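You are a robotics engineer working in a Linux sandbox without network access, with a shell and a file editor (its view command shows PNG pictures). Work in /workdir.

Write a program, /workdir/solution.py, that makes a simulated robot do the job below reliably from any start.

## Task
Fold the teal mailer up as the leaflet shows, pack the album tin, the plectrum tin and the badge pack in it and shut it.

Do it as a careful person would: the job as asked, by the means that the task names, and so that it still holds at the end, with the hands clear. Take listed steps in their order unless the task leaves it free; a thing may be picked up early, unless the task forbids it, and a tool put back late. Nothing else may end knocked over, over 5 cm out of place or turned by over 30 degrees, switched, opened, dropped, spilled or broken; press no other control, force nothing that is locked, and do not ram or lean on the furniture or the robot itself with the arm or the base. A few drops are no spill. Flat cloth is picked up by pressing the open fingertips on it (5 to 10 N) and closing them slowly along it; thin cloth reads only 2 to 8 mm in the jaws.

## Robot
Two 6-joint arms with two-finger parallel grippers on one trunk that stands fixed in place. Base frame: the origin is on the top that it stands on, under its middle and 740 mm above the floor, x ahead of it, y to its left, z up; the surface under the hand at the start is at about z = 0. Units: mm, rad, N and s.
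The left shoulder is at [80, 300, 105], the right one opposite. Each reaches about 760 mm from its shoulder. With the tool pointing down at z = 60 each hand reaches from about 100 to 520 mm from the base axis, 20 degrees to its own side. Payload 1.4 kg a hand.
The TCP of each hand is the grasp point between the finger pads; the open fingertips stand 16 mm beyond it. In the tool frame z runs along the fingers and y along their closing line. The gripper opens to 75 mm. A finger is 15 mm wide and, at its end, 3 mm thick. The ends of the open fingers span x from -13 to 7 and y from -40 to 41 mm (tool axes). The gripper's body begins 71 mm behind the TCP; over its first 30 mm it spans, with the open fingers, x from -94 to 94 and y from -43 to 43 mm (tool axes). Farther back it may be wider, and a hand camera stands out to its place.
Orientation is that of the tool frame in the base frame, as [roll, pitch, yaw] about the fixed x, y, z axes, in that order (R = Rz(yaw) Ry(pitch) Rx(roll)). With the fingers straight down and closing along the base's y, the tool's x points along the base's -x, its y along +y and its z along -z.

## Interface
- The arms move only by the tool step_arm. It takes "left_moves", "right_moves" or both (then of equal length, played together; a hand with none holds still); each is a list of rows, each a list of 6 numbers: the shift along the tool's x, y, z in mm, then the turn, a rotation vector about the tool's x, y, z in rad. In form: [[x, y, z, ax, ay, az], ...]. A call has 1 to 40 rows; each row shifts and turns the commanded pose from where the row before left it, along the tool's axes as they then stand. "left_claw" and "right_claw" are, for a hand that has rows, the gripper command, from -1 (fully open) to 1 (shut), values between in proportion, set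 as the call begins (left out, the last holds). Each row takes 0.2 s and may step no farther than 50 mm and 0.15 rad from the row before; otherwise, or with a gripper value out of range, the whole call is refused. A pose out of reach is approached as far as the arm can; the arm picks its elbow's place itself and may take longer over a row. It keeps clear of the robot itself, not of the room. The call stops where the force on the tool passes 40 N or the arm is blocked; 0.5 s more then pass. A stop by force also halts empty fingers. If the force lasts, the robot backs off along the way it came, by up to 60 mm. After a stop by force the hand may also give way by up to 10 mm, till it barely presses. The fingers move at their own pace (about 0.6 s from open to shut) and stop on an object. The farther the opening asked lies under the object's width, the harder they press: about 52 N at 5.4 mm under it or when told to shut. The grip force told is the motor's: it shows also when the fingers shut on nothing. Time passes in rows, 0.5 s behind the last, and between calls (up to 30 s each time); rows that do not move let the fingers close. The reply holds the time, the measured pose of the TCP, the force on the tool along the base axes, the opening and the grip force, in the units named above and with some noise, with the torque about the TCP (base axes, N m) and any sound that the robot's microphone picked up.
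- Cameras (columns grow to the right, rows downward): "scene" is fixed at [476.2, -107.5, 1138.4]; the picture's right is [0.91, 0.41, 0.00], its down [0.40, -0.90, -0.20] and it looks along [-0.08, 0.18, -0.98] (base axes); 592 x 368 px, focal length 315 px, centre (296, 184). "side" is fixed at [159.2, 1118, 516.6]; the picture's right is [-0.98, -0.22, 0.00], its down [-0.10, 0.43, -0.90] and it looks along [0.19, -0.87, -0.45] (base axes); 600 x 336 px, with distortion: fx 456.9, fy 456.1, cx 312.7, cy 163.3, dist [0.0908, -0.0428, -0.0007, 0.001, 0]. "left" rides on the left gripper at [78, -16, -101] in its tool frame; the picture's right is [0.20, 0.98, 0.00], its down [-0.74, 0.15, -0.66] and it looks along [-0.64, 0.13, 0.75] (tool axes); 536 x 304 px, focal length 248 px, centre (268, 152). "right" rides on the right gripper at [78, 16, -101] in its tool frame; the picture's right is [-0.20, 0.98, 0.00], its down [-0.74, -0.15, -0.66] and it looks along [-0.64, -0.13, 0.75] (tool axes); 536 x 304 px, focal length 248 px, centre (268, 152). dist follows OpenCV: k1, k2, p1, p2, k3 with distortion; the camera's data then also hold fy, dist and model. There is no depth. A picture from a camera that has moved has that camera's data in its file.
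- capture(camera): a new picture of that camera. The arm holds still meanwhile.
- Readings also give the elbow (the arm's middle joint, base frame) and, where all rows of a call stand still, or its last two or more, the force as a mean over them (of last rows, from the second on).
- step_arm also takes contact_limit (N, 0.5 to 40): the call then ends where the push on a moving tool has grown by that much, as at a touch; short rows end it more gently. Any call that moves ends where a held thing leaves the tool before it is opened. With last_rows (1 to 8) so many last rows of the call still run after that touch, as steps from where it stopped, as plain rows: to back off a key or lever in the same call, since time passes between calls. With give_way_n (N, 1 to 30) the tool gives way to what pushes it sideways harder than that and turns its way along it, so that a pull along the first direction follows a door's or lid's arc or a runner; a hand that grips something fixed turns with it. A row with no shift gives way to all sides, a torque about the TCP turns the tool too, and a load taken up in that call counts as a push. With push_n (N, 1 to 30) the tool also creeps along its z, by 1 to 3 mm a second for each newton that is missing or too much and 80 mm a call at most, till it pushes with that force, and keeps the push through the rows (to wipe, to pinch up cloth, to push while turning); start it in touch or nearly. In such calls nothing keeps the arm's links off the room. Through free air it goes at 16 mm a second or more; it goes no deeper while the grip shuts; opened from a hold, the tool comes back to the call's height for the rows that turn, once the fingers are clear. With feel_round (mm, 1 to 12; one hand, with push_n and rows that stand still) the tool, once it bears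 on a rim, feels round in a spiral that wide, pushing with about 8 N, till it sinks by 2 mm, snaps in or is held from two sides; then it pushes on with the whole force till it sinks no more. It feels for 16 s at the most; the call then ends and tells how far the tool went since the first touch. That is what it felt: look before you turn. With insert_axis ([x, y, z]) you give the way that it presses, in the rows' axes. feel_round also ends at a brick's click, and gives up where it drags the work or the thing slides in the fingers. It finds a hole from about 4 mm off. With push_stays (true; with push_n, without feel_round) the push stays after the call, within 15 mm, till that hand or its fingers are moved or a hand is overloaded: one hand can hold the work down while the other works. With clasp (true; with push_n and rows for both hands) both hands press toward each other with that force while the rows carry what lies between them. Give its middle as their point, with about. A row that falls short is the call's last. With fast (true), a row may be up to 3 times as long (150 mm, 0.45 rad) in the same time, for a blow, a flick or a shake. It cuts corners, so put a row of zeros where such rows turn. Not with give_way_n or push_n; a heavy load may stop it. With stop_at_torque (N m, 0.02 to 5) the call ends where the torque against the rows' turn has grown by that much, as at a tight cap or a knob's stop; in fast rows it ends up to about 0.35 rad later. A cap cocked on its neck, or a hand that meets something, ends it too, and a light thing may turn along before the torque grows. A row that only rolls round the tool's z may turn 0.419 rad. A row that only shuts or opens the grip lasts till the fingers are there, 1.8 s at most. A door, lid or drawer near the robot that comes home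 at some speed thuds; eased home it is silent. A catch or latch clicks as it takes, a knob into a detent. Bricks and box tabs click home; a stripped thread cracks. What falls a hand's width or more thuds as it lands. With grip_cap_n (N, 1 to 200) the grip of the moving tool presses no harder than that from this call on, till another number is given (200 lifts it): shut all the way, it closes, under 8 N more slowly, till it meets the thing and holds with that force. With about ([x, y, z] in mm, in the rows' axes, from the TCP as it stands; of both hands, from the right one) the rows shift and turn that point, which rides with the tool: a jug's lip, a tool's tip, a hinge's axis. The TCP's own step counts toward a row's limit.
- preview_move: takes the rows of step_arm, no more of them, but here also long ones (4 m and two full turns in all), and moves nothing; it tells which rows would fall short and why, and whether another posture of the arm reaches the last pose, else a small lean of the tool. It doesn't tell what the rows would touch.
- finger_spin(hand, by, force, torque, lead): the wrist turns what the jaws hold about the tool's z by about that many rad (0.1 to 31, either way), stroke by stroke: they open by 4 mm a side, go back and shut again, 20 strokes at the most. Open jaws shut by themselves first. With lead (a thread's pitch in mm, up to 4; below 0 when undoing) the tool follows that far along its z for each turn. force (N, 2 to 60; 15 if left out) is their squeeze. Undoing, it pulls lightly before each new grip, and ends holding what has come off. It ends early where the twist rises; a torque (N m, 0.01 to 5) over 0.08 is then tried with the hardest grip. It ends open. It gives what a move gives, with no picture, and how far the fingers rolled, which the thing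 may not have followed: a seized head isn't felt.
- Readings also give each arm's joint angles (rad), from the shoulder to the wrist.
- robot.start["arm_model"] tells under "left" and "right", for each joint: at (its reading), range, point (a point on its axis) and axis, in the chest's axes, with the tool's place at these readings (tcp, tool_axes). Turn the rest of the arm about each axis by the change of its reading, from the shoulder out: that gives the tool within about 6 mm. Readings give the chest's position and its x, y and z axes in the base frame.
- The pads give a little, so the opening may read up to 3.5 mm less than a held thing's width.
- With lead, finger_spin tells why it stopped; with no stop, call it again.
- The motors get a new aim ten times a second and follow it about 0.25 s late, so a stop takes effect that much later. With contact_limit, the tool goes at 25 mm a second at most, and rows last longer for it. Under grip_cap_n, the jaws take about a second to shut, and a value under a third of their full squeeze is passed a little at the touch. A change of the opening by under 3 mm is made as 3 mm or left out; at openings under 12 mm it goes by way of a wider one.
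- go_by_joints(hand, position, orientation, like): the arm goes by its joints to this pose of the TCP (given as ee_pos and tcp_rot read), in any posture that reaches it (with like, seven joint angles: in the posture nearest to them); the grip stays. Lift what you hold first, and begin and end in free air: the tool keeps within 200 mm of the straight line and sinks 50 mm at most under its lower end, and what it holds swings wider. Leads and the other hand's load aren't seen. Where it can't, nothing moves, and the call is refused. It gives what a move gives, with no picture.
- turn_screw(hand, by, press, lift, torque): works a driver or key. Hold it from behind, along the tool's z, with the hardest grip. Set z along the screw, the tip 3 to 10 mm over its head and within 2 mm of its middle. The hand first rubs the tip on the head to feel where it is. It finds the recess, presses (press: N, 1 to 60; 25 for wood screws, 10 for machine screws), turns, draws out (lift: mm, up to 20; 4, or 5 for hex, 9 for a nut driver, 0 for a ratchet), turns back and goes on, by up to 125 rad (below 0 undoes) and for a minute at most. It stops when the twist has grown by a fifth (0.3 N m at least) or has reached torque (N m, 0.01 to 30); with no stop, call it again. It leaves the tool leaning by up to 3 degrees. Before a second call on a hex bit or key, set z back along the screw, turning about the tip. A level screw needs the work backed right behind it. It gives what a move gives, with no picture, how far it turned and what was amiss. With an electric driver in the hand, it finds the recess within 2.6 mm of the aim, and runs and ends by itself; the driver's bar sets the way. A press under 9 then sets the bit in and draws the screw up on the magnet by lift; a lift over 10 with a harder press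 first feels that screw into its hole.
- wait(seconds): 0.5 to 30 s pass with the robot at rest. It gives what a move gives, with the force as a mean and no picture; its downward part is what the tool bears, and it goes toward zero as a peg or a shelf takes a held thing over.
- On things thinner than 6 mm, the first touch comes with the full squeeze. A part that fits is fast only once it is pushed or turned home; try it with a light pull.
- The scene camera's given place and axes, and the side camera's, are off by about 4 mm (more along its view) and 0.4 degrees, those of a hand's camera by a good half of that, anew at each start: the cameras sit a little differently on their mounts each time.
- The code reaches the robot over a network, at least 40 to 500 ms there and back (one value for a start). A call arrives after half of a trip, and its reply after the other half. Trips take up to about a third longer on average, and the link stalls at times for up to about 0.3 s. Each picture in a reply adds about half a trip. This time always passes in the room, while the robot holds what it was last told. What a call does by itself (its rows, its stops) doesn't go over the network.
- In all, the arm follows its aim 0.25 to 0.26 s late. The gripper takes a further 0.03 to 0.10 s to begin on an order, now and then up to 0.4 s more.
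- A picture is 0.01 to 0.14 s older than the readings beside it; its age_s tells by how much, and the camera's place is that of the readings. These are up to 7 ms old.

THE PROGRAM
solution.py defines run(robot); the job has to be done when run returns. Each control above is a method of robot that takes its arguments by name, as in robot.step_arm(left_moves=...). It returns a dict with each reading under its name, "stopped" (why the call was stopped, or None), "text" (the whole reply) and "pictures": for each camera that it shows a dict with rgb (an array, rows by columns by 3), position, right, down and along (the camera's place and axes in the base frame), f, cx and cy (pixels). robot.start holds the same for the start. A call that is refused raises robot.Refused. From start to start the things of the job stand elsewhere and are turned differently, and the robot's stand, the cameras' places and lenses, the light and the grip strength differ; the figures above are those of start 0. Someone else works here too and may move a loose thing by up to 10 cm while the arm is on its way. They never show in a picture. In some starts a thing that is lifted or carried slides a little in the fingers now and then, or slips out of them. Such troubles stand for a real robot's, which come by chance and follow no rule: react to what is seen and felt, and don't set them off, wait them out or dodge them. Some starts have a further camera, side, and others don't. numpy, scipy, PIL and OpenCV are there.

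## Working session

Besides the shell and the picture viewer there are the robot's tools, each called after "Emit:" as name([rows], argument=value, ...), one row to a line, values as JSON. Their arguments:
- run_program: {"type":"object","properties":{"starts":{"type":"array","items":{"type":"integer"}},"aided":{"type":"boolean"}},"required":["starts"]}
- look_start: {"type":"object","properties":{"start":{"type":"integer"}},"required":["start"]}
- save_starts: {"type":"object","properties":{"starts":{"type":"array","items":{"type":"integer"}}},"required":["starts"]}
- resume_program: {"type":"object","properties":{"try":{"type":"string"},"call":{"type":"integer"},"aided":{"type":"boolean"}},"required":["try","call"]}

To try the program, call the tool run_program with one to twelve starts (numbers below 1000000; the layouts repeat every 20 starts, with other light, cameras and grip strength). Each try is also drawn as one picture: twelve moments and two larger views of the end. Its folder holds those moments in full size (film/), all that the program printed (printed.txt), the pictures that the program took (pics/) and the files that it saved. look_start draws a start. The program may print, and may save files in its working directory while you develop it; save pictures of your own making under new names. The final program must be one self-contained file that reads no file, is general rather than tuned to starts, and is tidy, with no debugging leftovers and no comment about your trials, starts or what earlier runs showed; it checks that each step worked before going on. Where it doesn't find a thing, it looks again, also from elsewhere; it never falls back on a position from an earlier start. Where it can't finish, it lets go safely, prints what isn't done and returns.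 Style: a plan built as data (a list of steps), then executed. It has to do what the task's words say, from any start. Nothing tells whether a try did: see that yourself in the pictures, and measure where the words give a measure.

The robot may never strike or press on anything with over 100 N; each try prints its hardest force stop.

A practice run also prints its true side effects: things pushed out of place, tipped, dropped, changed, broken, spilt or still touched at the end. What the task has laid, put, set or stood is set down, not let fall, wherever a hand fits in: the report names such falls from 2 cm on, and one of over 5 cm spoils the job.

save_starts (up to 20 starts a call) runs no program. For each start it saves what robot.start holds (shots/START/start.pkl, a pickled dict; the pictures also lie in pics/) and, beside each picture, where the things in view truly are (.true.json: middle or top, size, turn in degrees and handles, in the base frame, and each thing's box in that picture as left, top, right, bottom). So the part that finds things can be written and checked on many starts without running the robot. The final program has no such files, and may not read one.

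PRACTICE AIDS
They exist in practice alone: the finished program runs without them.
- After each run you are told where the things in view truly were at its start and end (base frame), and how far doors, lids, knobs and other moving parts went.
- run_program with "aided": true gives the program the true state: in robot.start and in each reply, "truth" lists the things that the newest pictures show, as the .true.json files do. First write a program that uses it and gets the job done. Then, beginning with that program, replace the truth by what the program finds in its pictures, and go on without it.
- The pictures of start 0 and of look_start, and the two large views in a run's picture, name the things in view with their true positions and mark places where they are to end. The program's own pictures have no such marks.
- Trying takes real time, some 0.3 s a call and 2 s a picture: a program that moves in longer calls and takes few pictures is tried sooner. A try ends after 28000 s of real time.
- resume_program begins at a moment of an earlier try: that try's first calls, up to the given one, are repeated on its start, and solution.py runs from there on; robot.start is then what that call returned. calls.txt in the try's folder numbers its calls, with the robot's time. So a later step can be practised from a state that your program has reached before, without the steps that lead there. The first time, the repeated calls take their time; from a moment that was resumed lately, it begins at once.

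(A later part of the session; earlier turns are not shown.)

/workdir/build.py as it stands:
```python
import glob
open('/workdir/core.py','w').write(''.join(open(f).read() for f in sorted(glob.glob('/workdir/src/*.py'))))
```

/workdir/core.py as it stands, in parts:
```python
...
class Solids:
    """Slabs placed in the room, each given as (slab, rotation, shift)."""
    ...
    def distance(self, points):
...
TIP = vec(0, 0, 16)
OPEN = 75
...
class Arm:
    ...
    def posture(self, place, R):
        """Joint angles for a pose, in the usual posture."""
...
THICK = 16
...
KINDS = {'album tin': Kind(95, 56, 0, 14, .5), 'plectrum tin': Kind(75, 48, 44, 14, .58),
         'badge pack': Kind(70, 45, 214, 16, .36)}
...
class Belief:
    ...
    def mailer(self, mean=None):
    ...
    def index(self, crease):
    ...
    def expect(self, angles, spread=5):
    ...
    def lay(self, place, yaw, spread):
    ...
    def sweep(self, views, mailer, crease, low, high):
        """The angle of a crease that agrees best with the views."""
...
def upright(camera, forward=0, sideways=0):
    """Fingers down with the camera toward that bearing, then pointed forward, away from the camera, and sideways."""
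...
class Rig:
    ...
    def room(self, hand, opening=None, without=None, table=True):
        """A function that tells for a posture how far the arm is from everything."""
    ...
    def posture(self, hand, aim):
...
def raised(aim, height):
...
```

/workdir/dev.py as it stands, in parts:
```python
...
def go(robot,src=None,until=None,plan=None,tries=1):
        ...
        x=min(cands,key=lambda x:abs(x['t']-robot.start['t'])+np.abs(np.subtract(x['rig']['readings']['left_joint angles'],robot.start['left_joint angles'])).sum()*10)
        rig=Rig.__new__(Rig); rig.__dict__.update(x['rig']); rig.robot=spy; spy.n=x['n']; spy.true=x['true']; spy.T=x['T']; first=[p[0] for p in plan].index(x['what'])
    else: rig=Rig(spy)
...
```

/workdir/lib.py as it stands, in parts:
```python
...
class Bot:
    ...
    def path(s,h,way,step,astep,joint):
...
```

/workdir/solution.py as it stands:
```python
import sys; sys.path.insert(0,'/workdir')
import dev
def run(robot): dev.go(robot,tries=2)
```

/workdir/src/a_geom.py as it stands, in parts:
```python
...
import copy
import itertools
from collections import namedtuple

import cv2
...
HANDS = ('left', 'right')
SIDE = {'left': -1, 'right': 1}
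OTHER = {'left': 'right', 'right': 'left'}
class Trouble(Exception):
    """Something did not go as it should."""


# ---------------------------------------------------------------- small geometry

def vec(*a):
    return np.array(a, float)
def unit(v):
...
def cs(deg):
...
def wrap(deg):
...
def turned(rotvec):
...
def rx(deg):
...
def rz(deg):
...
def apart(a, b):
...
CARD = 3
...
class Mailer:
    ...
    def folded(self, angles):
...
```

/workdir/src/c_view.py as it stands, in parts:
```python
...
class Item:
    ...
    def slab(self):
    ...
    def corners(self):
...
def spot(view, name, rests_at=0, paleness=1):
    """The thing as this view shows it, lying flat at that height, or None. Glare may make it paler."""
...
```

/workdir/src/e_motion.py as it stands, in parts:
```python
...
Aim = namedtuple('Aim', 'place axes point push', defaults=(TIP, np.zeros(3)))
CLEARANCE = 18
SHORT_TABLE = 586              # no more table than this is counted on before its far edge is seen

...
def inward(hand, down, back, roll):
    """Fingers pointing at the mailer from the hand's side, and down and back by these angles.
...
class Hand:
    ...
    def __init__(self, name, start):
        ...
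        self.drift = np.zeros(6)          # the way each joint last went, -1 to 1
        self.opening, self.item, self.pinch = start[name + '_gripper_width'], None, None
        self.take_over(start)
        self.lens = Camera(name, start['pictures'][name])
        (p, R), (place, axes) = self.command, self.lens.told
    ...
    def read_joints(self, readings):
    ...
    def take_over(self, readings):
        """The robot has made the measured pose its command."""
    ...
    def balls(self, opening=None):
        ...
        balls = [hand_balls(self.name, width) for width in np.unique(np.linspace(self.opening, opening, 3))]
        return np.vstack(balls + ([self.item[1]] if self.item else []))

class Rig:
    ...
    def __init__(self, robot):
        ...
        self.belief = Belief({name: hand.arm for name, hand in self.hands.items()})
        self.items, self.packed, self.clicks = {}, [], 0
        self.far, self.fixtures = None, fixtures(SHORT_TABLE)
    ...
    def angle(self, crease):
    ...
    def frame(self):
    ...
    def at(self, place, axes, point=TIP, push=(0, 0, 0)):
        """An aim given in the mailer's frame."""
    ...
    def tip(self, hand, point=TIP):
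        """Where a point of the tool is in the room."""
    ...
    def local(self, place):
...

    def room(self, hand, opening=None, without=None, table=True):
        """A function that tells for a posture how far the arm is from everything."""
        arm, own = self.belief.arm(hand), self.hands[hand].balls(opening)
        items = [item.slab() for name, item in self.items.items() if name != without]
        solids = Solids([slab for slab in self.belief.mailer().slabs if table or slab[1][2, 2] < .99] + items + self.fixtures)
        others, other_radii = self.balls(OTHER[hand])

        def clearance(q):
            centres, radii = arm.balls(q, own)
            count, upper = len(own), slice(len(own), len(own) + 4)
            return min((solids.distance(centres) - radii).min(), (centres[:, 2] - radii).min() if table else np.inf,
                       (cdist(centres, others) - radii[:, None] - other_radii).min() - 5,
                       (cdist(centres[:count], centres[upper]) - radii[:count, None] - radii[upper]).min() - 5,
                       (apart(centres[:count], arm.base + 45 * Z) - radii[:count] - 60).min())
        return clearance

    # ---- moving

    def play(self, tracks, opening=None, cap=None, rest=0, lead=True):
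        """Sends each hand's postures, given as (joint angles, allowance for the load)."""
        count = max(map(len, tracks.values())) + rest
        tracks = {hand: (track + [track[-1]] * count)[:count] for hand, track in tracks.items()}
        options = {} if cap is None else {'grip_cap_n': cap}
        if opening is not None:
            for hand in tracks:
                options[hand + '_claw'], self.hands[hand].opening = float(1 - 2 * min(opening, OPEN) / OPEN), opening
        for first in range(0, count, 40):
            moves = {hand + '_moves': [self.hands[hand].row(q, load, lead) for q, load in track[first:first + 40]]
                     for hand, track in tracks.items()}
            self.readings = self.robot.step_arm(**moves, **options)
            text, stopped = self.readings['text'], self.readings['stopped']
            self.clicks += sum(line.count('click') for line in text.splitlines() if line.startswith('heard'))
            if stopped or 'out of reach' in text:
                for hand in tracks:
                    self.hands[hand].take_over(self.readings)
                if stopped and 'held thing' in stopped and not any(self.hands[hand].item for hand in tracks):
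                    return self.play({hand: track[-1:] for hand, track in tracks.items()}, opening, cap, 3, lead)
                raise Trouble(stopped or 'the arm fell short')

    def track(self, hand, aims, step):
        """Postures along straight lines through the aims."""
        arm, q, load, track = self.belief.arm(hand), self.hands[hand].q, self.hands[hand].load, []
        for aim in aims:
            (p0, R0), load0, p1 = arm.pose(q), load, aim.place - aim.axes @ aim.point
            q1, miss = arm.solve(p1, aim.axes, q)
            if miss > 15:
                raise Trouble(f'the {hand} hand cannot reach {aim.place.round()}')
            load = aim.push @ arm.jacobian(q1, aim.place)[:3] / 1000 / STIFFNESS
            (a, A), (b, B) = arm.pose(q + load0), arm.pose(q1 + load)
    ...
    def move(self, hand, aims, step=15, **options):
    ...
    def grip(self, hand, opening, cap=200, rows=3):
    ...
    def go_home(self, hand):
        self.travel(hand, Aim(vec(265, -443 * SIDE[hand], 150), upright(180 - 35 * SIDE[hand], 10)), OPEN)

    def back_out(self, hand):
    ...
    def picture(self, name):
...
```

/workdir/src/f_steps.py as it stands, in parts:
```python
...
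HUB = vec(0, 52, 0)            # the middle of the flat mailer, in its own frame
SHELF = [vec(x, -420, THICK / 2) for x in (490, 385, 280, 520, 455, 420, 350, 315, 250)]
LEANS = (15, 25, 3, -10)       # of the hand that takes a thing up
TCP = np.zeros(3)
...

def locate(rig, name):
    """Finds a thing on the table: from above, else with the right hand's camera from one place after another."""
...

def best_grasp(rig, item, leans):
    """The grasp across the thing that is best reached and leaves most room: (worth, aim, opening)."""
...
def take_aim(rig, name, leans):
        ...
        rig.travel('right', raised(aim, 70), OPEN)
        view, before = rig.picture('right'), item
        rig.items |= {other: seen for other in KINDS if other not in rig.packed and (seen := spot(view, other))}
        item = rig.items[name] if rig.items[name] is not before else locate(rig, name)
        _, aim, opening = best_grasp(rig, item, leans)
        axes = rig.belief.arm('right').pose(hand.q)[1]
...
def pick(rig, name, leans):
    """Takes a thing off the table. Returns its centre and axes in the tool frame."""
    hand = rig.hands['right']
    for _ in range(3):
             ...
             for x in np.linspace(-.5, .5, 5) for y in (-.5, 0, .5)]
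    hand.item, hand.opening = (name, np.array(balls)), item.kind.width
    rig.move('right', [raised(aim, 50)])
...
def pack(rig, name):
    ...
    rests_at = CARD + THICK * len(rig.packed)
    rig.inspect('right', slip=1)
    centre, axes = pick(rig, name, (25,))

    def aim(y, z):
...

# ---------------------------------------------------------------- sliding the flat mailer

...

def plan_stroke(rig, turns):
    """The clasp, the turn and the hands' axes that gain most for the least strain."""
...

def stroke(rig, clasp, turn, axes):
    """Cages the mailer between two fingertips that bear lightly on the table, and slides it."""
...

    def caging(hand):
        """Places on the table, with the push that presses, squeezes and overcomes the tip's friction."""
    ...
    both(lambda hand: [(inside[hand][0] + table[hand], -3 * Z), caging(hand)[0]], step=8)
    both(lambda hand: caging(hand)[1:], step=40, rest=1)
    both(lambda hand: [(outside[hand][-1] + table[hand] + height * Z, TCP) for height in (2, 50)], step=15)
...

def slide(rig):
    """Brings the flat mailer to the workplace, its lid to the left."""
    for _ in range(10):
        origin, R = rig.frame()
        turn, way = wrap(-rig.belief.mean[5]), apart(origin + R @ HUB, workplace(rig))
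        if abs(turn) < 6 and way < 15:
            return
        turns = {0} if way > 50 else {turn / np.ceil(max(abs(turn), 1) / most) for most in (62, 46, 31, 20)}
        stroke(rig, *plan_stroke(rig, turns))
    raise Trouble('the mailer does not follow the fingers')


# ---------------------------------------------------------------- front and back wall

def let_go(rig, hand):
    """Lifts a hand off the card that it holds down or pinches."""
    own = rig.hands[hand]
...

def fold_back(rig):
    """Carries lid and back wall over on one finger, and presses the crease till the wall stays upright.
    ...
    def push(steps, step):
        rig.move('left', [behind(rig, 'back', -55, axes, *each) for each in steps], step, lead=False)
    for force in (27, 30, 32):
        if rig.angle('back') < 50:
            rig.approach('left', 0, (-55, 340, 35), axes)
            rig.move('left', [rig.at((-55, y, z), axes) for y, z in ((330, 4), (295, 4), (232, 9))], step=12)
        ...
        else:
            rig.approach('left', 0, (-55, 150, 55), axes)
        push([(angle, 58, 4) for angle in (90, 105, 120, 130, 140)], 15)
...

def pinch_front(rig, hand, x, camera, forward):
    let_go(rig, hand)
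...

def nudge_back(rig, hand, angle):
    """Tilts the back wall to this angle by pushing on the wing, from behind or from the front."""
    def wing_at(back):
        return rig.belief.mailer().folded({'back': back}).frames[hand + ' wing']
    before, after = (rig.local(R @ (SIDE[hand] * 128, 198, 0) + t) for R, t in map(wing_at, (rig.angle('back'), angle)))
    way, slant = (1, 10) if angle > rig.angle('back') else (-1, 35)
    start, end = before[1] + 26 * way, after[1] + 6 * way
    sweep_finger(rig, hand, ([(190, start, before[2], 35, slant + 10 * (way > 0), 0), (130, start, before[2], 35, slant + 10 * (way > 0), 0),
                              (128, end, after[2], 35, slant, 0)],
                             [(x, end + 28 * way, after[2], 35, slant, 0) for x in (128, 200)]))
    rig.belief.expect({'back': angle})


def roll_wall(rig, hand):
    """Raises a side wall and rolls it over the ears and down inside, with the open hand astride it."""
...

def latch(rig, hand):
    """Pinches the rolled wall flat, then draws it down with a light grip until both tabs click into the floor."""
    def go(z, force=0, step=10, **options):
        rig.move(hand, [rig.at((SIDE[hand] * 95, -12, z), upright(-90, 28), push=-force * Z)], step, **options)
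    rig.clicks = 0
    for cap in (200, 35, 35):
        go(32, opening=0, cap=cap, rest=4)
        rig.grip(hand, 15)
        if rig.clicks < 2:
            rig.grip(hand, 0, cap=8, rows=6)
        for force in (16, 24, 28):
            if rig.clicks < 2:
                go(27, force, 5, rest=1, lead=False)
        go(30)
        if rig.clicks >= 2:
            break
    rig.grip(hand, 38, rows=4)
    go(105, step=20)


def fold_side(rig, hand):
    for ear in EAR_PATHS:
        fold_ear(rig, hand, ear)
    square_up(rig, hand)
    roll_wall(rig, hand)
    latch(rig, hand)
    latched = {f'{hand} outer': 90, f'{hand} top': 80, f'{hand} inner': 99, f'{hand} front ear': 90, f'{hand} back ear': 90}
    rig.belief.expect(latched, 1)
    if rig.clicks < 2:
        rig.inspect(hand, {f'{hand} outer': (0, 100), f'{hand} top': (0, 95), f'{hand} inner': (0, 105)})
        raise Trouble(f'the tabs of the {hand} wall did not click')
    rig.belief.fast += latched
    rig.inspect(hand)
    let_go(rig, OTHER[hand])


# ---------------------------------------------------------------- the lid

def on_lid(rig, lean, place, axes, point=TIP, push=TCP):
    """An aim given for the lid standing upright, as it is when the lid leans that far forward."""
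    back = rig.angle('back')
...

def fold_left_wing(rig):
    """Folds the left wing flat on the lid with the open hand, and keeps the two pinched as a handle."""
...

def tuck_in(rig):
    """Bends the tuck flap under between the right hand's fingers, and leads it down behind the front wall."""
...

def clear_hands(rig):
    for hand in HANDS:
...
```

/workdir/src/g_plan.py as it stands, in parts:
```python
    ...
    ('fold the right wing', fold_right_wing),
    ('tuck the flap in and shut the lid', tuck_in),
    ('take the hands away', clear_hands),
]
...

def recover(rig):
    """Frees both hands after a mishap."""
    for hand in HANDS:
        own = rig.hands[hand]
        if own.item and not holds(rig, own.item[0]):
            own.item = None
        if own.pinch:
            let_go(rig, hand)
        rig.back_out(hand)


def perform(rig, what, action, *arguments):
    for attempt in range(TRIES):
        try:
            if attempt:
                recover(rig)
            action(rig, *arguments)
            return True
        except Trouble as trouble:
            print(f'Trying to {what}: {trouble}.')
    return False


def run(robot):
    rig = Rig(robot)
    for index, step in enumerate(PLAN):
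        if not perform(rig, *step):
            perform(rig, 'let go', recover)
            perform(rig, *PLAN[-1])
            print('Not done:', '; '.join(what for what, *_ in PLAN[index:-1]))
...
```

```bash
cd /workdir; cat > tmp/t26.py <<'EOF'
import sys; sys.path.insert(0,'/workdir'); sys.path.insert(0,'/workdir/tmp')
from st import *
rig,true=state('057_start26','lay the')
print({k:(i.centre.round(),round(i.yaw)) for k,i in rig.items.items()}, rig.far)
x=pickle.load(open('/workdir/runs/057_start26/states.pkl','rb'))[-1]
print({k:v for k,v in x['T'].items() if k in KINDS or 'tin' in k or 'pack' in k})
rig.items={'album tin':Item('album tin',(491,-420,8),0),'plectrum tin':Item('plectrum tin',(289,-420,8),0)}
name='badge pack'
for lean in LEANS:
  for shift in (0,-14,14):
    item=Item(name,(300,-300,8),0); aim=Aim(item.centre + rz(180) @ vec(-shift - lean / 5, 0, -4), upright(180, lean))
    p,R=aim.place-aim.axes@TIP,aim.axes
    centre, axes = (item.centre - p) @ R * (1, 0, 1), R.T @ rz(180)
    balls = [(*(centre + axes @ (x * (item.kind.length - 16), y * (item.kind.width - 16), 0)), 10) for x in np.linspace(-.5, .5, 5) for y in (-.5, 0, .5)]
    rig.hands['right'].item=(name,np.array(balls)); rig.hands['right'].opening=45
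    clearance = rig.room('right', KINDS[name].width + 12); place=SHELF[1]
    aim = Aim(place + Z, rz(180) @ axes.T, centre)
    q, miss = rig.posture('right', raised(aim, 45))
    others = Solids([item.slab() for item in rig.items.values()] + rig.fixtures)
    outline = Item(name, place, 0).corners()
    print(lean,shift,round(miss,1),round(clearance(q),1),others.distance(np.linspace(outline, outline[::-1], 5).reshape(-1, 3)).min())
EOF
python tmp/t26.py; cat tmp/fake.py | head -70
```

```text
{'album tin': (array([ 334., -324.,    8.]), 165), 'plectrum tin': (array([ 109., -145.,    8.]), 63), 'badge pack': (array([ 553., -105.,    8.]), 102)} 730.0
{'album tin': {'name': 'album tin', 'centre': [336.0, -316.0, 8.0], 'size': [95.0, 56.0, 16.0], 'yaw': -13.0, 'tilt': 0, 'foot_top_z': [0.0, 16.0]}, 'plectrum tin': {'name': 'plectrum tin', 'centre': [110.0, -139.0, 8.0], 'size': [75.0, 48.0, 16.0], 'yaw': -116.0, 'tilt': 0, 'foot_top_z': [0.0, 16.0]}, 'badge pack': {'name': 'badge pack', 'centre': [555.0, -98.0, 8.0], 'size': [70.0, 45.0, 16.0], 'yaw': 98.0, 'tilt': 0, 'foot_top_z': [0.0, 16.0]}}
15 0 0.0 39.3 23.5
15 -14 0.0 39.3 23.5
15 14 0.1 39.3 23.5
25 0 0.0 39.3 23.5
25 -14 0.0 39.3 23.5
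25 14 0.0 39.3 23.5
3 0 0.1 39.3 23.5
3 -14 0.0 39.3 23.5
3 14 0.1 39.3 23.5
-10 0 0.0 39.4 23.5
-10 -14 0.1 39.3 23.5
-10 14 0.0 39.4 23.5
"""kinematic dry run with a rendered mailer: catches code errors, reach and room problems"""
import sys,os; sys.path.insert(0,'/workdir'); os.makedirs('/tmp/dry',exist_ok=True); os.chdir('/tmp/dry')
if os.path.exists('log.txt'): os.remove('log.txt')
import dev, core
from dbg import *
from tools import load,truth
class Fake:
    class Refused(Exception): pass
    def __init__(s,n):
        s.start=load(n); s.S=dict(s.start); s.arm={h:Arm(s.S['arm_model'][h],vec(0,0,105)) for h in HANDS}; s.q={h:np.array(s.S[h+'_joint angles'])[JOINTS] for h in HANDS}
        s.pose={h:(np.array(s.S[h+'_ee_pos']),Rotation.from_euler('xyz',s.S[h+'_tcp_rot']).as_matrix()) for h in HANDS}; s.T={t['name']:t for t in truth(n)}; s.t=0; s.worst=0
    def capture(s,camera): return {'pictures':{camera:s.start['pictures'][camera]}}
    def step_arm(s,**k):
        rig=dev.SPY.rig
        for h in HANDS:
            for r in k.get(h+'_moves',[]):
                assert np.linalg.norm(r[:3])<=50 and np.linalg.norm(r[3:])<=.15
                p,R=s.pose[h]; s.pose[h]=(p+R@r[:3],R@turned(r[3:])); s.q[h],e=s.arm[h].solve(*s.pose[h],s.q[h])
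            if h+'_moves' in k:
                H=rig.hands[h]; m=min(s.arm[h].margin(q) for q in H.trail[-len(k[h+'_moves']):])
                if m<.06: dev.SPY.log('   MARGIN',h,round(m,2),np.minimum(H.q-H.arm.range[:,0],H.arm.range[:,1]-H.q).round(2))
                s.S[h+'_joint angles']=list(np.insert(H.q,2,0)); s.S[h+'_ee_pos']=s.pose[h][0]; s.n=len(k[h+'_moves'])
            if h+'_claw' in k:
                w=37.5*(1-k[h+'_claw']); near=[i for i in rig.items.values() if apart(i.centre,s.pose[h][0])<40]
                s.S[h+'_gripper_width']=max(w,near[0].kind.width if near else 2.3)
        s.t+=.2*s.n+.5; s.S.update(t=s.t,text='t: 1\nheard: click, click' if k.get('grip_cap_n')==8 else 't: 1'); return dict(s.S)
def main(n,until=None):
    F=Fake(n); m=true_mailer(truth(n)); st={'n':0}
    def search(B,view,reach,turn):
        if turn==180: B.lay(m.place,m.yaw,3)
    def absorb(B,views,watch): B.tally[:]=50; B.cov=np.diag(np.minimum(np.diag(B.cov),1)); return True
    items={k:Item(k,F.T[k]['centre'],F.T[k]['yaw']) for k in KINDS if k in F.T}
    for k,p in zip(KINDS,((330,-330),(450,-300),(400,-200))): items.setdefault(k,Item(k,(*p,8),30))
    rel=core.release
    def release(rig):
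        H=rig.hands['right']; items[H.item[0]]=Item(H.item[0],(*rig.tip('right',H.item[1][:,:3].mean(0))[:2],8),0); rel(rig)
    def draw_near(rig,item):
        dn(rig,item); items[item.name]=Item(item.name,item.centre-100*unit((item.centre-rig.hands['right'].arm.base)*(1,1,0)),item.yaw)
    dn=core.draw_near; core.draw_near=draw_near
    Belief.search=search; Belief.absorb=absorb; core.spot=lambda v,name,z=0:copy.copy(items[name]); core.release=release
    dev.go(F,until=until); core.release=rel; core.draw_near=dn
if __name__=='__main__':
    for n in sys.argv[2:]: main(int(n),sys.argv[1] or None)
```

View /workdir/runs/057_start26/film.png

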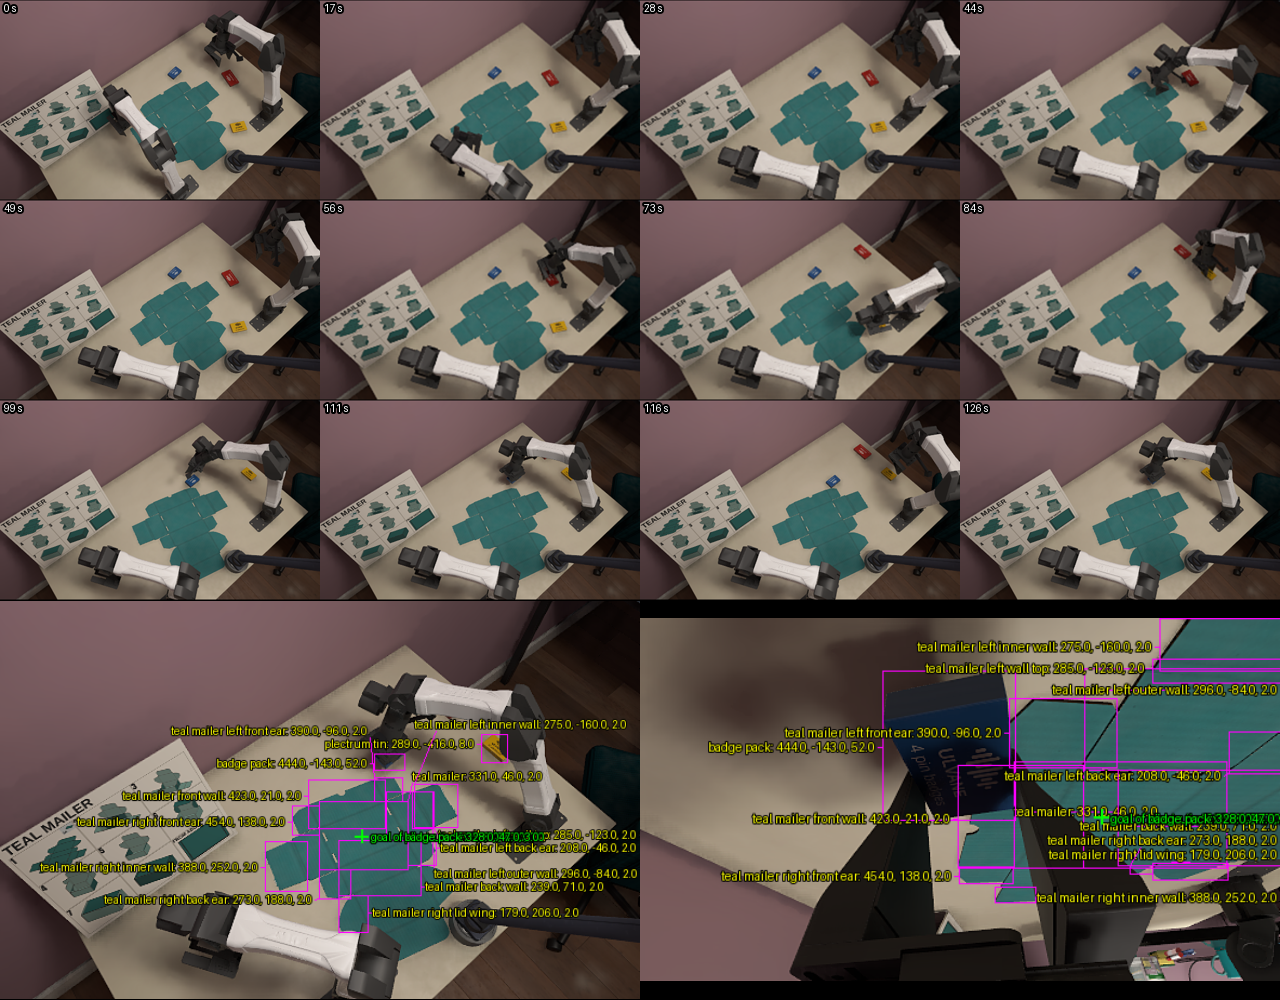

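```bash
cd /workdir; cp -r src tmp/src_057; cat > tmp/ed.py <<'EOF'
def sub(path, old, new, count=1):
    s=open('/workdir/src/'+path).read()
    assert s.count(old)>=1, (path, old[:60])
    assert count!=1 or s.count(old)==1, ('many', path, old[:60])
    open('/workdir/src/'+path,'w').write(s.replace(old,new))
def between(path, start, end, new):
    s=open('/workdir/src/'+path).read(); i=s.index(start); j=s.index(end,i) if end else len(s)
    open('/workdir/src/'+path,'w').write(s[:i]+new+s[j:])
EOF
cat > tmp/e1.py <<'EOF'
from ed import *
sub('a_geom.py','import itertools\n','import itertools\nimport re\n')
sub('a_geom.py','''    """Something did not go as it should."""
''','''    """Something did not go as it should."""


class Slip(Trouble):
    """What the hand carried has left it."""
''')
# ---- motion
sub('e_motion.py','''CLEARANCE = 18
''','''# A thing in the hand: its centre and axes in the tool frame, and balls that stand for it.
Held = namedtuple('Held', 'name centre axes balls')
CLEARANCE = 18
''')
sub('e_motion.py','''        self.opening, self.item, self.pinch = start[name + '_gripper_width'], None, None
''','''        self.opening, self.item, self.pinch = start[name + '_gripper_width'], None, None
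        self.clicks = 0
''')
sub('e_motion.py','[self.item[1]] if self.item','[self.item.balls] if self.item')
sub('e_motion.py','self.items, self.packed, self.clicks = {}, [], 0','self.items, self.packed = {}, []')
between('e_motion.py','    def room(self','    # ---- moving','''    def room(self, hand, opening=None, without=None, table=True):
        """A function that tells for a posture how far the arm is from everything.
        The other arm counts twice: where it truly is, and where the robot, which keeps clear of it, takes it to be."""
        arm, own, other = self.belief.arm(hand), self.hands[hand].balls(opening), self.hands[OTHER[hand]]
        items = [item.slab() for name, item in self.items.items() if name != without]
        solids = Solids([slab for slab in self.belief.mailer().slabs if table or slab[1][2, 2] < .99] + items + self.fixtures)
        (true, other_radii), (told, _) = self.balls(other.name), other.arm.balls(other.q + other.load, other.balls())

        def clearance(q):
            centres, radii = arm.balls(q, own)
            count, upper = len(own), slice(len(own), len(own) + 4)
            between = (cdist(centres, true) - radii[:, None] - other_radii).min() - 5
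            if between < 70:
                between = min(between, (cdist(self.hands[hand].arm.balls(q, own)[0], told) - radii[:, None] - other_radii).min() - 12)
            return min((solids.distance(centres) - radii).min(), (centres[:, 2] - radii).min() if table else np.inf, between,
                       (cdist(centres[:count], centres[upper]) - radii[:count, None] - radii[upper]).min() - 5,
                       (apart(centres[:count], arm.base + 45 * Z) - radii[:count] - 60).min())
        return clearance

''')
between('e_motion.py','    def play(self','    def track(self','''    def play(self, tracks, opening=None, cap=None, rest=0, lead=True):
        """Sends each hand's postures, given as (joint angles, allowance for the load).
        It goes on, a few times, after a row that falls short or card that slides in the fingers."""
        count = max(map(len, tracks.values())) + rest
        tracks = {self.hands[hand]: (track + [track[-1]] * count)[:count] for hand, track in tracks.items()}
        options = {} if cap is None else {'grip_cap_n': cap}
        if opening is not None:
            for hand in tracks:
                options[hand.name + '_claw'], hand.opening = float(1 - 2 * min(opening, OPEN) / OPEN), opening
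        first, patience = 0, 3
        while first < count:
            moves = {hand.name + '_moves': [hand.row(q, load, lead) for q, load in track[first:first + 40]]
                     for hand, track in tracks.items()}
            self.readings = self.robot.step_arm(**moves, **options)
            text, stopped = self.readings['text'], self.readings['stopped']
            for hand in tracks:
                hand.clicks += sum(line.count('click') for line in text.splitlines() if line.startswith('heard'))
            if not stopped and 'out of reach' not in text:
                first += 40
                continue
            for hand in tracks:
                hand.take_over(self.readings)
            if stopped and 'held thing' in stopped and any(hand.item for hand in tracks):
                raise Slip(stopped)
            row, patience = re.search(r'row (\\d+)', text), patience - 1
            if stopped and 'held thing' not in stopped or not row or not patience:
                raise Trouble(stopped or 'the arm fell short')
            first = min(first + int(row[1]), count - 1)

''')
sub('e_motion.py','''        self.travel(hand, Aim(vec(265, -443 * SIDE[hand], 150), upright(180 - 35 * SIDE[hand], 10)), OPEN)
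''','''        home = Aim(vec(265, -443 * SIDE[hand], 150), upright(180 - 35 * SIDE[hand], 10))
        self.travel(hand, home, None if self.hands[hand].item else OPEN)
''')
# ---- things
sub('f_steps.py','''SHELF = [vec(x, -420, THICK / 2) for x in (490, 385, 280, 520, 455, 420, 350, 315, 250)]
''','''ROW = -420                     # the things wait in a row so far to the right
''')
between('f_steps.py','def locate(','def best_grasp','''def in_box(rig, item):
    return rig.angle('front') > 60 and (np.abs(rig.local(item.centre)[:2]) < (80, 50)).all()


def stack_height(rig):
    return CARD + THICK * len(rig.packed)


def sight(rig, view, name):
    """Notes where the view shows a thing: on the table, or fallen into the box."""
    item = spot(view, name)
    if item and in_box(rig, item):
        item = spot(view, name, stack_height(rig))
    if item:
        rig.items[name] = item
    return item


def locate(rig, name):
    """Finds a thing: from above, else with the right hand's camera from one place after another."""
    for place in (None, (230, -400, 180), (400, -400, 180), (400, -180, 180), (250, -180, 180), (250, -230, -100),
                  (300, 0, 200)):
        if place:
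            x, y, bearing = place
            tall = max(abs(rig.angle('back')), abs(rig.angle('front'))) > 20
            rig.travel('right', Aim(vec(x, min(y, -260) if tall else y, 130), upright(bearing, 10)), OPEN)
        for camera in ('right', 'scene') if place else ('scene',):
            if item := sight(rig, rig.picture(camera), name):
                return item
    raise Trouble(f'the {name} is not to be seen')


''')
sub('f_steps.py','''        view, before = rig.picture('right'), item
        rig.items |= {other: seen for other in KINDS if other not in rig.packed and (seen := spot(view, other))}
        item = rig.items[name] if rig.items[name] is not before else locate(rig, name)
''','''        view = rig.picture('right')
        seen = {each: sight(rig, view, each) for each in KINDS if each not in rig.packed}
        item = seen[name] or (item if in_box(rig, item) else locate(rig, name))
''')
sub('f_steps.py','''    """Takes a thing off the table. Returns its centre and axes in the tool frame."""
''','''    """Takes a thing up. Returns where it lay."""
''')
between('f_steps.py',"    hand.item, hand.opening = (name, np.array(balls))","# ---------------------------------------------------------------- sliding",'''    hand.item, hand.opening = Held(name, centre, axes, np.array(balls)), item.kind.width
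    rig.move('right', [raised(aim, 42)])
    return item


def still_held(rig):
    name = rig.hands['right'].item.name
    if not holds(rig, name):
        raise Slip(f'the {name} slipped out of the fingers')


def set_down(rig, aims):
    """Lowers the held thing through the aims, and lets go once it is down."""
    held = rig.hands['right'].item
    still_held(rig)
    rig.move('right', aims, step=12)
    still_held(rig)
    require(rig.tip('right', held.centre)[2] < aims[-1].place[2] + 12, f'the {held.name} has caught on something')
    rig.grip('right', KINDS[held.name].width + 12)
    rig.hands['right'].item = None


def put_in_row(rig):
    """Sets the held thing down at the far end of the row, or else where the row leaves most room."""
    held = rig.hands['right'].item
    others = Solids([item.slab() for item in rig.items.values()] + rig.fixtures)

    def gap(place):
        corners = Item(held.name, place, 0).corners()
        return min(others.distance(np.linspace(corners, corners[::-1], 5).reshape(-1, 3)).min(), 18)
    places = [vec(x, y, THICK / 2 + 1) for y in (ROW, ROW - 25, ROW + 20) for x in np.arange(min(490, rig.far - 120), 225, -10)]
    aim = Aim(max(places, key=gap), rz(180) @ held.axes.T, held.centre)
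    rig.travel('right', raised(aim, 38))
    set_down(rig, [raised(aim, 12), aim])
    rig.move('right', [raised(aim, 60)], step=25)
    sight(rig, rig.picture('right'), held.name) or locate(rig, held.name)


def clear_table(rig):
    """Lays the things in a row at the right, where the mailer won't sweep."""
    for name in KINDS:
        if name not in rig.items:
            locate(rig, name)
    for _ in range(len(KINDS) + 3):
        astray = [item for item in rig.items.values() if item.centre[1] > ROW + 30]
        if not astray:
            return
        pick(rig, max(astray, key=lambda item: best_grasp(rig, item, LEANS)[0]).name, LEANS)
        put_in_row(rig)
    raise Trouble('the things are still in the way')


def pack(rig, name):
    """Sets a thing down in the middle of the box, on those that are in it already."""
    rig.inspect('right', slip=1)
    item = pick(rig, name, (25,))
    held, height = rig.hands['right'].item, stack_height(rig) + THICK / 2

    def over(y, z):
        return (0, y, z), rz(-90) @ held.axes.T, held.centre
    if not in_box(rig, item):
        rig.approach('right', None, *over(-32, 120))
    set_down(rig, [rig.at(*over(y, z)) for y, z in ((-8, 95), (1, 70), (2, height + 14), (2, height))])
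    rig.packed.append(name)
    rig.move('right', [rig.at(*over(y, z)) for y, z in ((1, 70), (-8, 95), (-40, 120))])


''')
sub('f_steps.py','''    rig.inspect('right', slip=1)
    item = pick(rig, name, (25,))
''','''    if name in rig.packed:
        return
    rig.inspect('right', slip=1)
    item = pick(rig, name, (25,))
''')
# ---- sliding
between('f_steps.py','def plan_stroke','def stroke(','''def plan_stroke(rig, turns, failed):
    """The clasp, the turn and the hands' axes that gain most for the least strain."""
    best = np.inf, None
    for turn, (doubt, clasp) in itertools.product(sorted(turns, key=abs, reverse=True), CLASPS):
        ways = [course(rig, corner + 20 * out, turn) for corner, out in clasp]
        cost, axes = doubt - abs(turn) + 2 * max(110 - (ways[0] - ways[1])[:, 1].min(), 0), {}
        cost += 40 * sum(each is clasp for each in failed)
        for hand, way, other in zip(HANDS, ways, ways[::-1]):
            if cost < min(best[0], 400):
                strain, axes[hand] = attitude(rig, hand, way, other - way)
                cost += strain
        if cost < min(best[0], 400):
            best = cost, (clasp, turn, axes)
    require(best[1], 'the hands cannot get at the mailer')
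    return best[1]


''')
between('f_steps.py','    def caging(hand):',"    both(lambda hand: caging(hand)[1:]",'''    def caging(hand, squeeze=4):
        """Places on the table, with the push that presses, squeezes and overcomes the tip's friction.
        A finger that squeezes away from its arm's base tends to rise, so it presses harder."""
        way, steps = inside[hand] + table[hand], np.diff(inside[hand], axis=0, prepend=inside[hand][:1])
        gaps, base = map(unit, inside[OTHER[hand]] - inside[hand]), rig.hands[hand].arm.base
        return [(place, squeeze * gap + 3 * step / max(np.linalg.norm(step), 4) - (4 + 2.5 * max(gap @ unit(place - base), 0)) * Z)
                for place, gap, step in zip(way, gaps, steps)]
    both(lambda hand: [(outside[hand][0] + height * Z, TCP) for height in (8, -4)], step=12)
    table = {hand: (rig.tip(hand)[2] - .5) * Z for hand in HANDS}
    both(lambda hand: [caging(hand, 0)[0], caging(hand)[0]], step=8)
''')
between('f_steps.py','def slide(rig)','# ---------------------------------------------------------------- front and back','''def slide(rig):
    """Brings the flat mailer to the workplace, its lid to the left."""
    clasp, failed = None, []
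    for _ in range(14):
        origin, R = rig.frame()
        turn, way = wrap(-rig.belief.mean[5]), apart(origin + R @ HUB, workplace(rig))
        if abs(turn) < 6 and way < 15:
            return
        failed = failed + [clasp] if way > 50 else []
        turns = {0} if way > 50 else {turn / np.ceil(max(abs(turn), 1) / most) for most in (62, 46, 31, 20)}
        clasp, turn, axes = plan_stroke(rig, turns, failed)
        stroke(rig, clasp, turn, axes)
    raise Trouble('the mailer does not follow the fingers')


''')
# ---- side walls
between('f_steps.py','def nudge_back','def roll_wall','''def nudge_back(rig, hand, angle):
    """Tilts the back wall to this angle by pushing on the wing, from behind or from the front."""
    def on_wing(back):
        R, t = rig.belief.mailer().folded({'back': back}).frames[hand + ' wing']
        return rig.local(R @ (SIDE[hand] * 128, 198, 0) + t)[1:]
    (y0, z0), (y1, z1) = on_wing(rig.angle('back')), on_wing(angle)
    way, slant0, slant1 = (1, 20, 10) if angle > rig.angle('back') else (-1, 35, 35)
    there = [(x, y0 + 26 * way, z0, 35, slant0, 0) for x in (190, 130)] + [(128, y1 + 6 * way, z1, 35, slant1, 0)]
    sweep_finger(rig, hand, (there, [(x, y1 + 34 * way, z1, 35, slant1, 0) for x in (128, 200)]))
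    rig.belief.expect({'back': angle})


''')
between('f_steps.py','def latch(','# ---------------------------------------------------------------- the lid','''def latch(rig, hand):
    """Pinches the rolled wall flat, then draws it down with a light grip until both tabs click into the floor."""
    def go(z, force=0, step=10, **options):
        rig.move(hand, [rig.at((SIDE[hand] * 95, -12, z), upright(-90, 28), push=-force * Z)], step, **options)
    own = rig.hands[hand]
    own.clicks, own.pinch = 0, 'side wall'
    for cap in (200, 35, 35):
        go(32, opening=0, cap=cap, rest=4)
        rig.grip(hand, 15)
        if own.clicks < 2:
            rig.grip(hand, 0, cap=8, rows=6)
        for force in (16, 24, 28):
            if own.clicks < 2:
                go(27, force, 5, rest=1, lead=False)
        if own.clicks >= 2:
            break
        go(30)
    place, axes = rig.belief.arm(hand).pose(own.read_joints(rig.readings))
    rig.move(hand, [Aim(place + 3 * Z, axes, TCP)], step=10)
    rig.grip(hand, 38, rows=4)
    own.pinch = None
    go(105, step=20)


def fold_side(rig, hand):
    if rig.hands[hand].clicks < 2:
        for ear in EAR_PATHS:
            fold_ear(rig, hand, ear)
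        square_up(rig, hand)
        roll_wall(rig, hand)
        latch(rig, hand)
    latched = {f'{hand} outer': 90, f'{hand} top': 80, f'{hand} inner': 99, f'{hand} front ear': 90, f'{hand} back ear': 90}
    rig.belief.expect(latched, 1)
    if rig.hands[hand].clicks < 2:
        rig.inspect(hand, {f'{hand} outer': (0, 100), f'{hand} top': (0, 95), f'{hand} inner': (0, 105)})
        raise Trouble(f'the tabs of the {hand} wall did not click')
    rig.belief.fast += latched
    rig.inspect(hand)
    let_go(rig, OTHER[hand])


''')
# ---- lid
between('f_steps.py','def on_lid(','def fold_left_wing','''def lid_crease(rig):
    back = rig.angle('back')
    return vec(0, 60.5 + 72.8 * cs(back)[0], 1.5 + 72.8 * cs(back)[1])


def lid_lean(rig):
    return rig.angle('lid') + rig.angle('back') - 90


def on_lid(rig, lean, place, axes, point=TIP, push=TCP):
    """An aim given for the lid standing upright, as it is when the lid leans that far forward."""
    return rig.at(lid_crease(rig) + rx(lean) @ (vec(*place) - (0, 60.5, 74.3)), rx(lean) @ axes, point, push)


''')
between('f_steps.py','def tuck_in(','def clear_hands','''def tilt_lid(rig, lean, pushes):
    """Turns the hands that hold the lid about its crease, each with its push."""
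    pivot, tracks = rig.at(lid_crease(rig), np.eye(3)), {}
    turns = [turned(pivot.axes @ X * np.radians(angle)) for angle in np.linspace(0, lean - lid_lean(rig), 6)[1:]]
    for hand, push in pushes.items():
        place, axes = rig.belief.arm(hand).pose(rig.hands[hand].q)
        tracks[hand] = rig.track(hand, [Aim(pivot.place + T @ (place - pivot.place), T @ axes, TCP, push) for T in turns], 30)
    rig.play(tracks, rest=1)
    rig.belief.expect({'lid': lean + 90 - rig.angle('back')})


def bend_tuck(rig, narrowest):
    """Bends the tuck flap under with one finger of the right hand, and then squeezes it toward the lid."""
    R, lean = rig.frame()[1], lid_lean(rig)
    finger = vec(0, -OPEN / 2 * np.sign(upright(0)[1, 1]), 16)

    def on_tuck(bend, radius):
        c, s = cs(bend)
        return on_lid(rig, lean, (25, 60.5 - radius * s + 2 * c, 189.3 + radius * c + 2 * s), np.eye(3)).place

    def pushing(bend, force):
        slope = lean + bend
        axes = rx(np.interp(slope, [50, 125], [15, 0])) @ upright(0, np.interp(slope, [50, 125], [45, 35]))
        return Aim(on_tuck(bend, 54), R @ axes, finger, R @ vec(0, -cs(slope)[0], -cs(slope)[1]) * force)

    def astride(bend):
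        low, high = on_tuck(bend, 48), on_lid(rig, lean, (25, 62.5, 141.3), np.eye(3)).place
        _, y, z = (high - low) @ R
        return Aim((low + high) / 2, R @ rx(np.degrees(np.arctan2(z, y))) @ upright(0, 35), TIP, -3 * Z)
    rig.travel('right', rig.at((25, -48, 222), rx(15) @ upright(0, 48), finger), OPEN)
    rig.move('right', [pushing(-5, 0)] + [pushing(bend, 4.5) for bend in (10, 30, 50, 65, 82)], step=14)
    for bend, opening in zip((90, 100, 110, 120, 128), np.linspace(71, narrowest, 5)):
        rig.move('right', [astride(bend)], 8, opening=opening, rest=1)


def tuck_in(rig):
    """Both hands lower the lid, the right one with the tuck flap bent under, till its edge is behind the front wall."""
    require(rig.hands['left'].pinch == 'wing', 'the left hand has lost the lid')
    for narrowest in (39, 35, 31, 31):
        if lid_lean(rig) > 50:
            tilt_lid(rig, 43, {'left': TCP})
            rig.inspect('right', {'lid': (20, 65), 'tuck': (20, 115)})
        bend_tuck(rig, narrowest)
        tilt_lid(rig, 67, {'left': TCP, 'right': -3 * Z})
        place, axes = rig.belief.arm('right').pose(rig.hands['right'].q)
        rig.move('right', [Aim(place + 5 * Z, axes, TCP)], opening=62, rest=3)
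        rig.move('right', [Aim(place + rig.frame()[1] @ (25, -22, 55), axes, TCP)], step=20)
        rig.belief.expect({'tuck': 105})
        rig.inspect('right', {'lid': (35, 90), 'tuck': (20, 120)}, slip=10)
        if lid_lean(rig) > 59 and lid_lean(rig) + rig.angle('tuck') > 164:
            return
    raise Trouble('the tuck flap does not go in behind the front wall')


def shut_lid(rig):
    """The right hand takes the lid over from the left one, and presses it home."""
    axes = inward('right', 50, 25, 90)

    def on_top(lean, force=0, above=0):
        return on_lid(rig, lean, (45, 62.5 + above, 162), rx(-lean) @ axes, TIP, -force * Z)
    for force in (16, 22):
        lean = lid_lean(rig)
        rig.travel('right', on_top(lean, above=35), 0)
        rig.move('right', [on_top(lean + 2, 3)], step=10)
        if rig.hands['left'].pinch:
            R, (place, held) = rig.frame()[1] @ rx(lean), rig.belief.arm('left').pose(rig.hands['left'].q)
            rig.move('left', [Aim(place + R @ (0, 4, 0), held, TCP)], opening=24, rest=3)
            rig.move('left', [Aim(place + R @ (-70, 6, 24), held, TCP)])
            rig.hands['left'].pinch = None
            rig.belief.expect({'left wing': 100})
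            rig.go_home('left')
        rig.move('right', [on_top(*each) for each in ((max(lean, 78), 5), (88, 6), (90, 11), (90, force))], step=8, rest=1)
        rig.move('right', [on_top(90), on_top(90, above=35), rig.at((150, -40, 160), axes)], step=10)
        rig.belief.expect({'lid': 180 - rig.angle('back'), 'tuck': 89}, 3)
        rig.inspect('right', {'lid': (20, 95)})
        if lid_lean(rig) > 84:
            return
    raise Trouble('the lid does not stay shut')


''')
sub('g_plan.py',"""    ('tuck the flap in and shut the lid', tuck_in),
""","""    ('tuck the flap in', tuck_in),
    ('shut the lid', shut_lid),
""")
between('g_plan.py','def recover','def run(','''def recover(rig):
    """Frees the hands after a mishap. The left one keeps the lid, which it could not take hold of again."""
    for hand, own in rig.hands.items():
        if own.item and not holds(rig, own.item.name):
            own.item = None
        if own.pinch != 'wing':
            if own.pinch:
                let_go(rig, hand)
            rig.back_out(hand)
        if own.item:
            put_in_row(rig)


def perform(rig, what, action, *arguments):
    """Tries a step a few times; a thing that slips out of the fingers is taken up again more often than that."""
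    spent = 0
    while spent < TRIES:
        try:
            if spent:
                recover(rig)
            action(rig, *arguments)
            return True
        except Trouble as trouble:
            print(f'Trying to {what}: {trouble}.')
            spent += .25 if isinstance(trouble, Slip) else 1
    return False


''')
EOF
cd tmp && python e1.py && cd .. && python build.py && sed -i "s/rel=core.release/rel=core.set_down/; s/def release(rig):/def release(rig,aims):/; s/H=rig.hands\['right'\]; items\[H.item\[0\]\]=Item(H.item\[0\],(\*rig.tip('right',H.item\[1\]\[:,:3\].mean(0))\[:2\],8),0); rel(rig)/H=rig.hands['right']; items[H.item[0]]=Item(H.item[0],(*aims[-1].place[:2],8),0); rel(rig,aims)/; s/core.release=/core.set_down=/g" tmp/fake.py && time python tmp/fake.py "" 0 && grep -E "MARGIN|NEAR|GAP|TIGHT|!!|Error" /tmp/dry/log.txt | cut -c1-200 | tail -30
```

```text
379 
40    MARGIN right 0.03 [2.5 1.2 0.6 0.  1.1 0.7]
122    TIGHT left {'other': -63, 'floor': 35} [317. -72.  55.]
165 fold_back  l[-55,7,27] e[-0,0,-0] F[-0,0,0] GAP-11 NEAR:lcam-rpalm-1 
166 fold_back  l[-55,5,23] e[-0,0,0] F[-0,0,0] GAP-1 NEAR:lcam-rpalm-3 
167 fold_back  l[-55,160,85] e[-0,0,0] F[-0,0,0] NEAR:lcam-rpalm-2 
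196 sweep_finger  l[-56,64,25] e[-0,-0,-0] F[-0,-0,0] NEAR:lpalm-leaf5 
208    TIGHT left {'other': 7, 'front': 28} [239.  55. 118.]
262    TIGHT right {'other': 6, 'front': 33} [252. -55. 119.]
300    TIGHT right {'other': -54, 'front': 37} [284.  -0. 131.]
371    MARGIN left 0.05 [2.7 1.  0.1 0.9 0.4 0.6]
real	0m23.633s
user	0m23.200s
sys	0m0.086s
```

```bash
cd /workdir; grep -h "GAP" runs/057_start*/log.txt | cut -c1-170 | head -20; tail -22 /tmp/dry/log.txt | cut -c1-150; sed -i "s/dev.go(robot,tries=2)/dev.go(robot,src='057_',tries=2)/" solution.py; cat solution.py; grep -h "## tuck" runs/057_start*/log.txt | cut -c1-50
```

```text
241 fold_back  l[-56,16,46] e[-1,-1,5] F[-0,2,5] GAP14 B=131
242 fold_back  l[-59,6,28] e[-4,-1,1] F[-2,7,21] GAP-26 NEAR:lcam-rpalm-1 B=148 lBE=-25 rBE=-25
243 fold_back  l[-62,6,19] e[-7,1,-5] F[0,6,24] GAP-11 NEAR:lcam-rpalm-3 F=78 B=152 L=-2 lBE=-39 rBE=-39
303 _front>pinch_front>approach>travel  l[-48,-78,104] e[-0,-1,-0] F[1,2,1] w48.8 GAP8 
373 _front>pinch_front>approach>travel  r[50,-67,102] e[3,-3,-4] F[1,0,0] w49.0 GAP13 
191 fold_back  l[-59,9,24] e[-4,3,-3] F[-1,7,21] GAP0 NEAR:lcam-rpalm-2 B=147 lBE=-22 rBE=-22
192 fold_back  l[-61,9,16] e[-6,4,-7] F[-0,6,24] GAP8 NEAR:lcam-rpalm-4 F=77 B=151 L=0 lBE=-36 rBE=-36
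269 _front>pinch_front>approach>travel  l[-45,-84,103] e[2,1,0] F[1,0,-1] w48.6 GAP5 
346 _front>pinch_front>approach>travel  r[47,-66,107] e[0,2,2] F[0,-1,-2] w49.4 GAP9 
258 fold_back  l[-58,9,27] e[-3,2,-0] F[0,6,22] GAP-15 NEAR:lcam-rpalm-1 B=147 lBE=-23 rBE=-23
259 fold_back  l[-60,9,18] e[-5,4,-5] F[-1,6,24] GAP-11 NEAR:lcam-rpalm-3 F=77 B=151 L=0 lBE=-36 rBE=-36
281 hold_front>pinch_front>let_go  r[-20,-66,102] e[-1,1,-1] F[1,1,-2] GAP6 NEAR:lpalm-rcam8 
317 _front>pinch_front>approach>travel  l[-49,-82,103] e[-2,1,0] F[1,2,1] w49.0 GAP14 
178 fold_back  l[-58,8,25] e[-3,1,-2] F[-3,9,21] GAP-14 NEAR:lcam-rpalm-2 B=148 lBE=-25 rBE=-25
179 fold_back  l[-60,7,18] e[-5,2,-5] F[-1,5,24] GAP-5 NEAR:lcam-rpalm-4 F=75 B=152 L=0 lBE=-40 rBE=-40
236 _front>pinch_front>approach>travel  l[-45,-88,101] e[2,-0,-0] F[-1,-0,1] w49.3 GAP12 NEAR:lpalm-rpalm9 
287 fold_back  l[-58,16,48] e[-3,-1,6] F[1,2,4] GAP9 B=128
288 fold_back  l[-60,9,26] e[-5,2,-1] F[-1,8,21] GAP-15 NEAR:lcam-rpalm-2 B=148 lBE=-24 rBE=-24
289 fold_back  l[-61,8,19] e[-6,3,-4] F[-2,7,23] GAP-8 NEAR:lcam-rpalm-4 F=80 B=151 L=-2 lBE=-38 rBE=-38
216 let_go  l[-26,16,59] e[-0,-0,-4] F[-0,1,-2] GAP11 
358 bend_tuck  r[25,-23,125] e[0,0,0] F[-0,0,0] 
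359 bend_tuck  r[25,-16,123] e[0,0,0] F[-0,0,0] w71.0 
360 bend_tuck  r[25,-13,120] e[0,0,0] F[-0,0,0] w63.0 
361 bend_tuck  r[25,-10,118] e[-0,0,-0] F[-0,0,0] w55.0 
362 bend_tuck  r[25,-6,116] e[-0,-0,-0] F[-0,0,0] w47.0 
363 bend_tuck  r[25,-3,116] e[0,0,0] F[-0,0,0] w39.0 
364 tilt_lid  l[-58,14,96] e[-0,0,0] F[-0,-0,0] r[25,-13,87] e[-0,-0,0] F[-0,0,0] 
365 tuck_in  r[25,-13,92] e[0,0,0] F[-0,0,0] w62.0 
366 tuck_in  r[50,-35,142] e[-0,-0,0] F[-0,0,0] 
368 ## shut the lid t=544  09:12
369 travel  r[45,-1,142] e[0,0,0] F[-0,0,0] w2.3 
370 shut_lid  r[45,-16,107] e[0,0,-0] F[-0,0,0] 
371 shut_lid  l[-58,15,100] e[-0,0,-0] F[-0,-0,0] w24.0 
371    MARGIN left 0.05 [2.7 1.  0.1 0.9 0.4 0.6]
372 shut_lid  l[-128,-6,111] e[-0,0,0] F[-0,-0,0] 
373 go_home>travel  l[-443,-53,150] e[-0,0,0] F[-0,-0,0] w75.0 
374 shut_lid  r[45,-23,76] e[-0,-0,-0] F[-0,0,0] 
375 shut_lid  r[150,-40,160] e[-0,-0,0] F[-0,0,0] 
377 ## take the hands away t=568  09:12
378 go_home>travel  l[-443,-53,150] e[-0,0,0] F[-0,-0,0] w75.0 
379 go_home>travel  r[443,-53,150] e[-0,0,-0] F[-0,0,0] w75.0 
379 ## END t=572 cpu=23 
import sys; sys.path.insert(0,'/workdir')
import dev
def run(robot): dev.go(robot,src='057_',tries=2)
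470 ## tuck the flap in and shut the lid t=822 F=9
447 ## tuck the flap in and shut the lid t=789 F=8
486 ## tuck the flap in and shut the lid t=818 F=9
403 ## tuck the flap in and shut the lid t=747 F=9
478 ## tuck the flap in and shut the lid t=1080 F=
```

```bash
cd /workdir; python - <<'EOF'
s=open('dev.py').read()
s=s.replace("first=[p[0] for p in plan].index(x['what'])","first=[x['what'].startswith(p[0]) and (p[0]==x['what'] or 'tuck' in p[0]) for p in plan].index(True); [H.__dict__.setdefault('clicks',0) for H in rig.hands.values()]")
open('dev.py','w').write(s)
s=open('src/f_steps.py').read()
i=s.index('def fold_back'); j=s.index('def pinch_front')
s=s[:i]+s[i:j].replace("'back', -55,","'back', -48,").replace('(-55, 340','(-48, 340').replace('(-55, y','(-48, y').replace('(-55, 150','(-48, 150')+s[j:]
open('src/f_steps.py','w').write(s)
EOF
python build.py; grep -n "\-55" src/f_steps.py; nproc
```

```text
238:    return vec(min(342, rig.far - 250), -55, 0)
437:        rig.inspect('left', {'back': (0, 108), 'lid': (-15, 100), 'left back ear': (-55, 10), 'right back ear': (-55, 10)})
496:            carry(rig, 'right', vec(320, -30, 0), -55)
2
```

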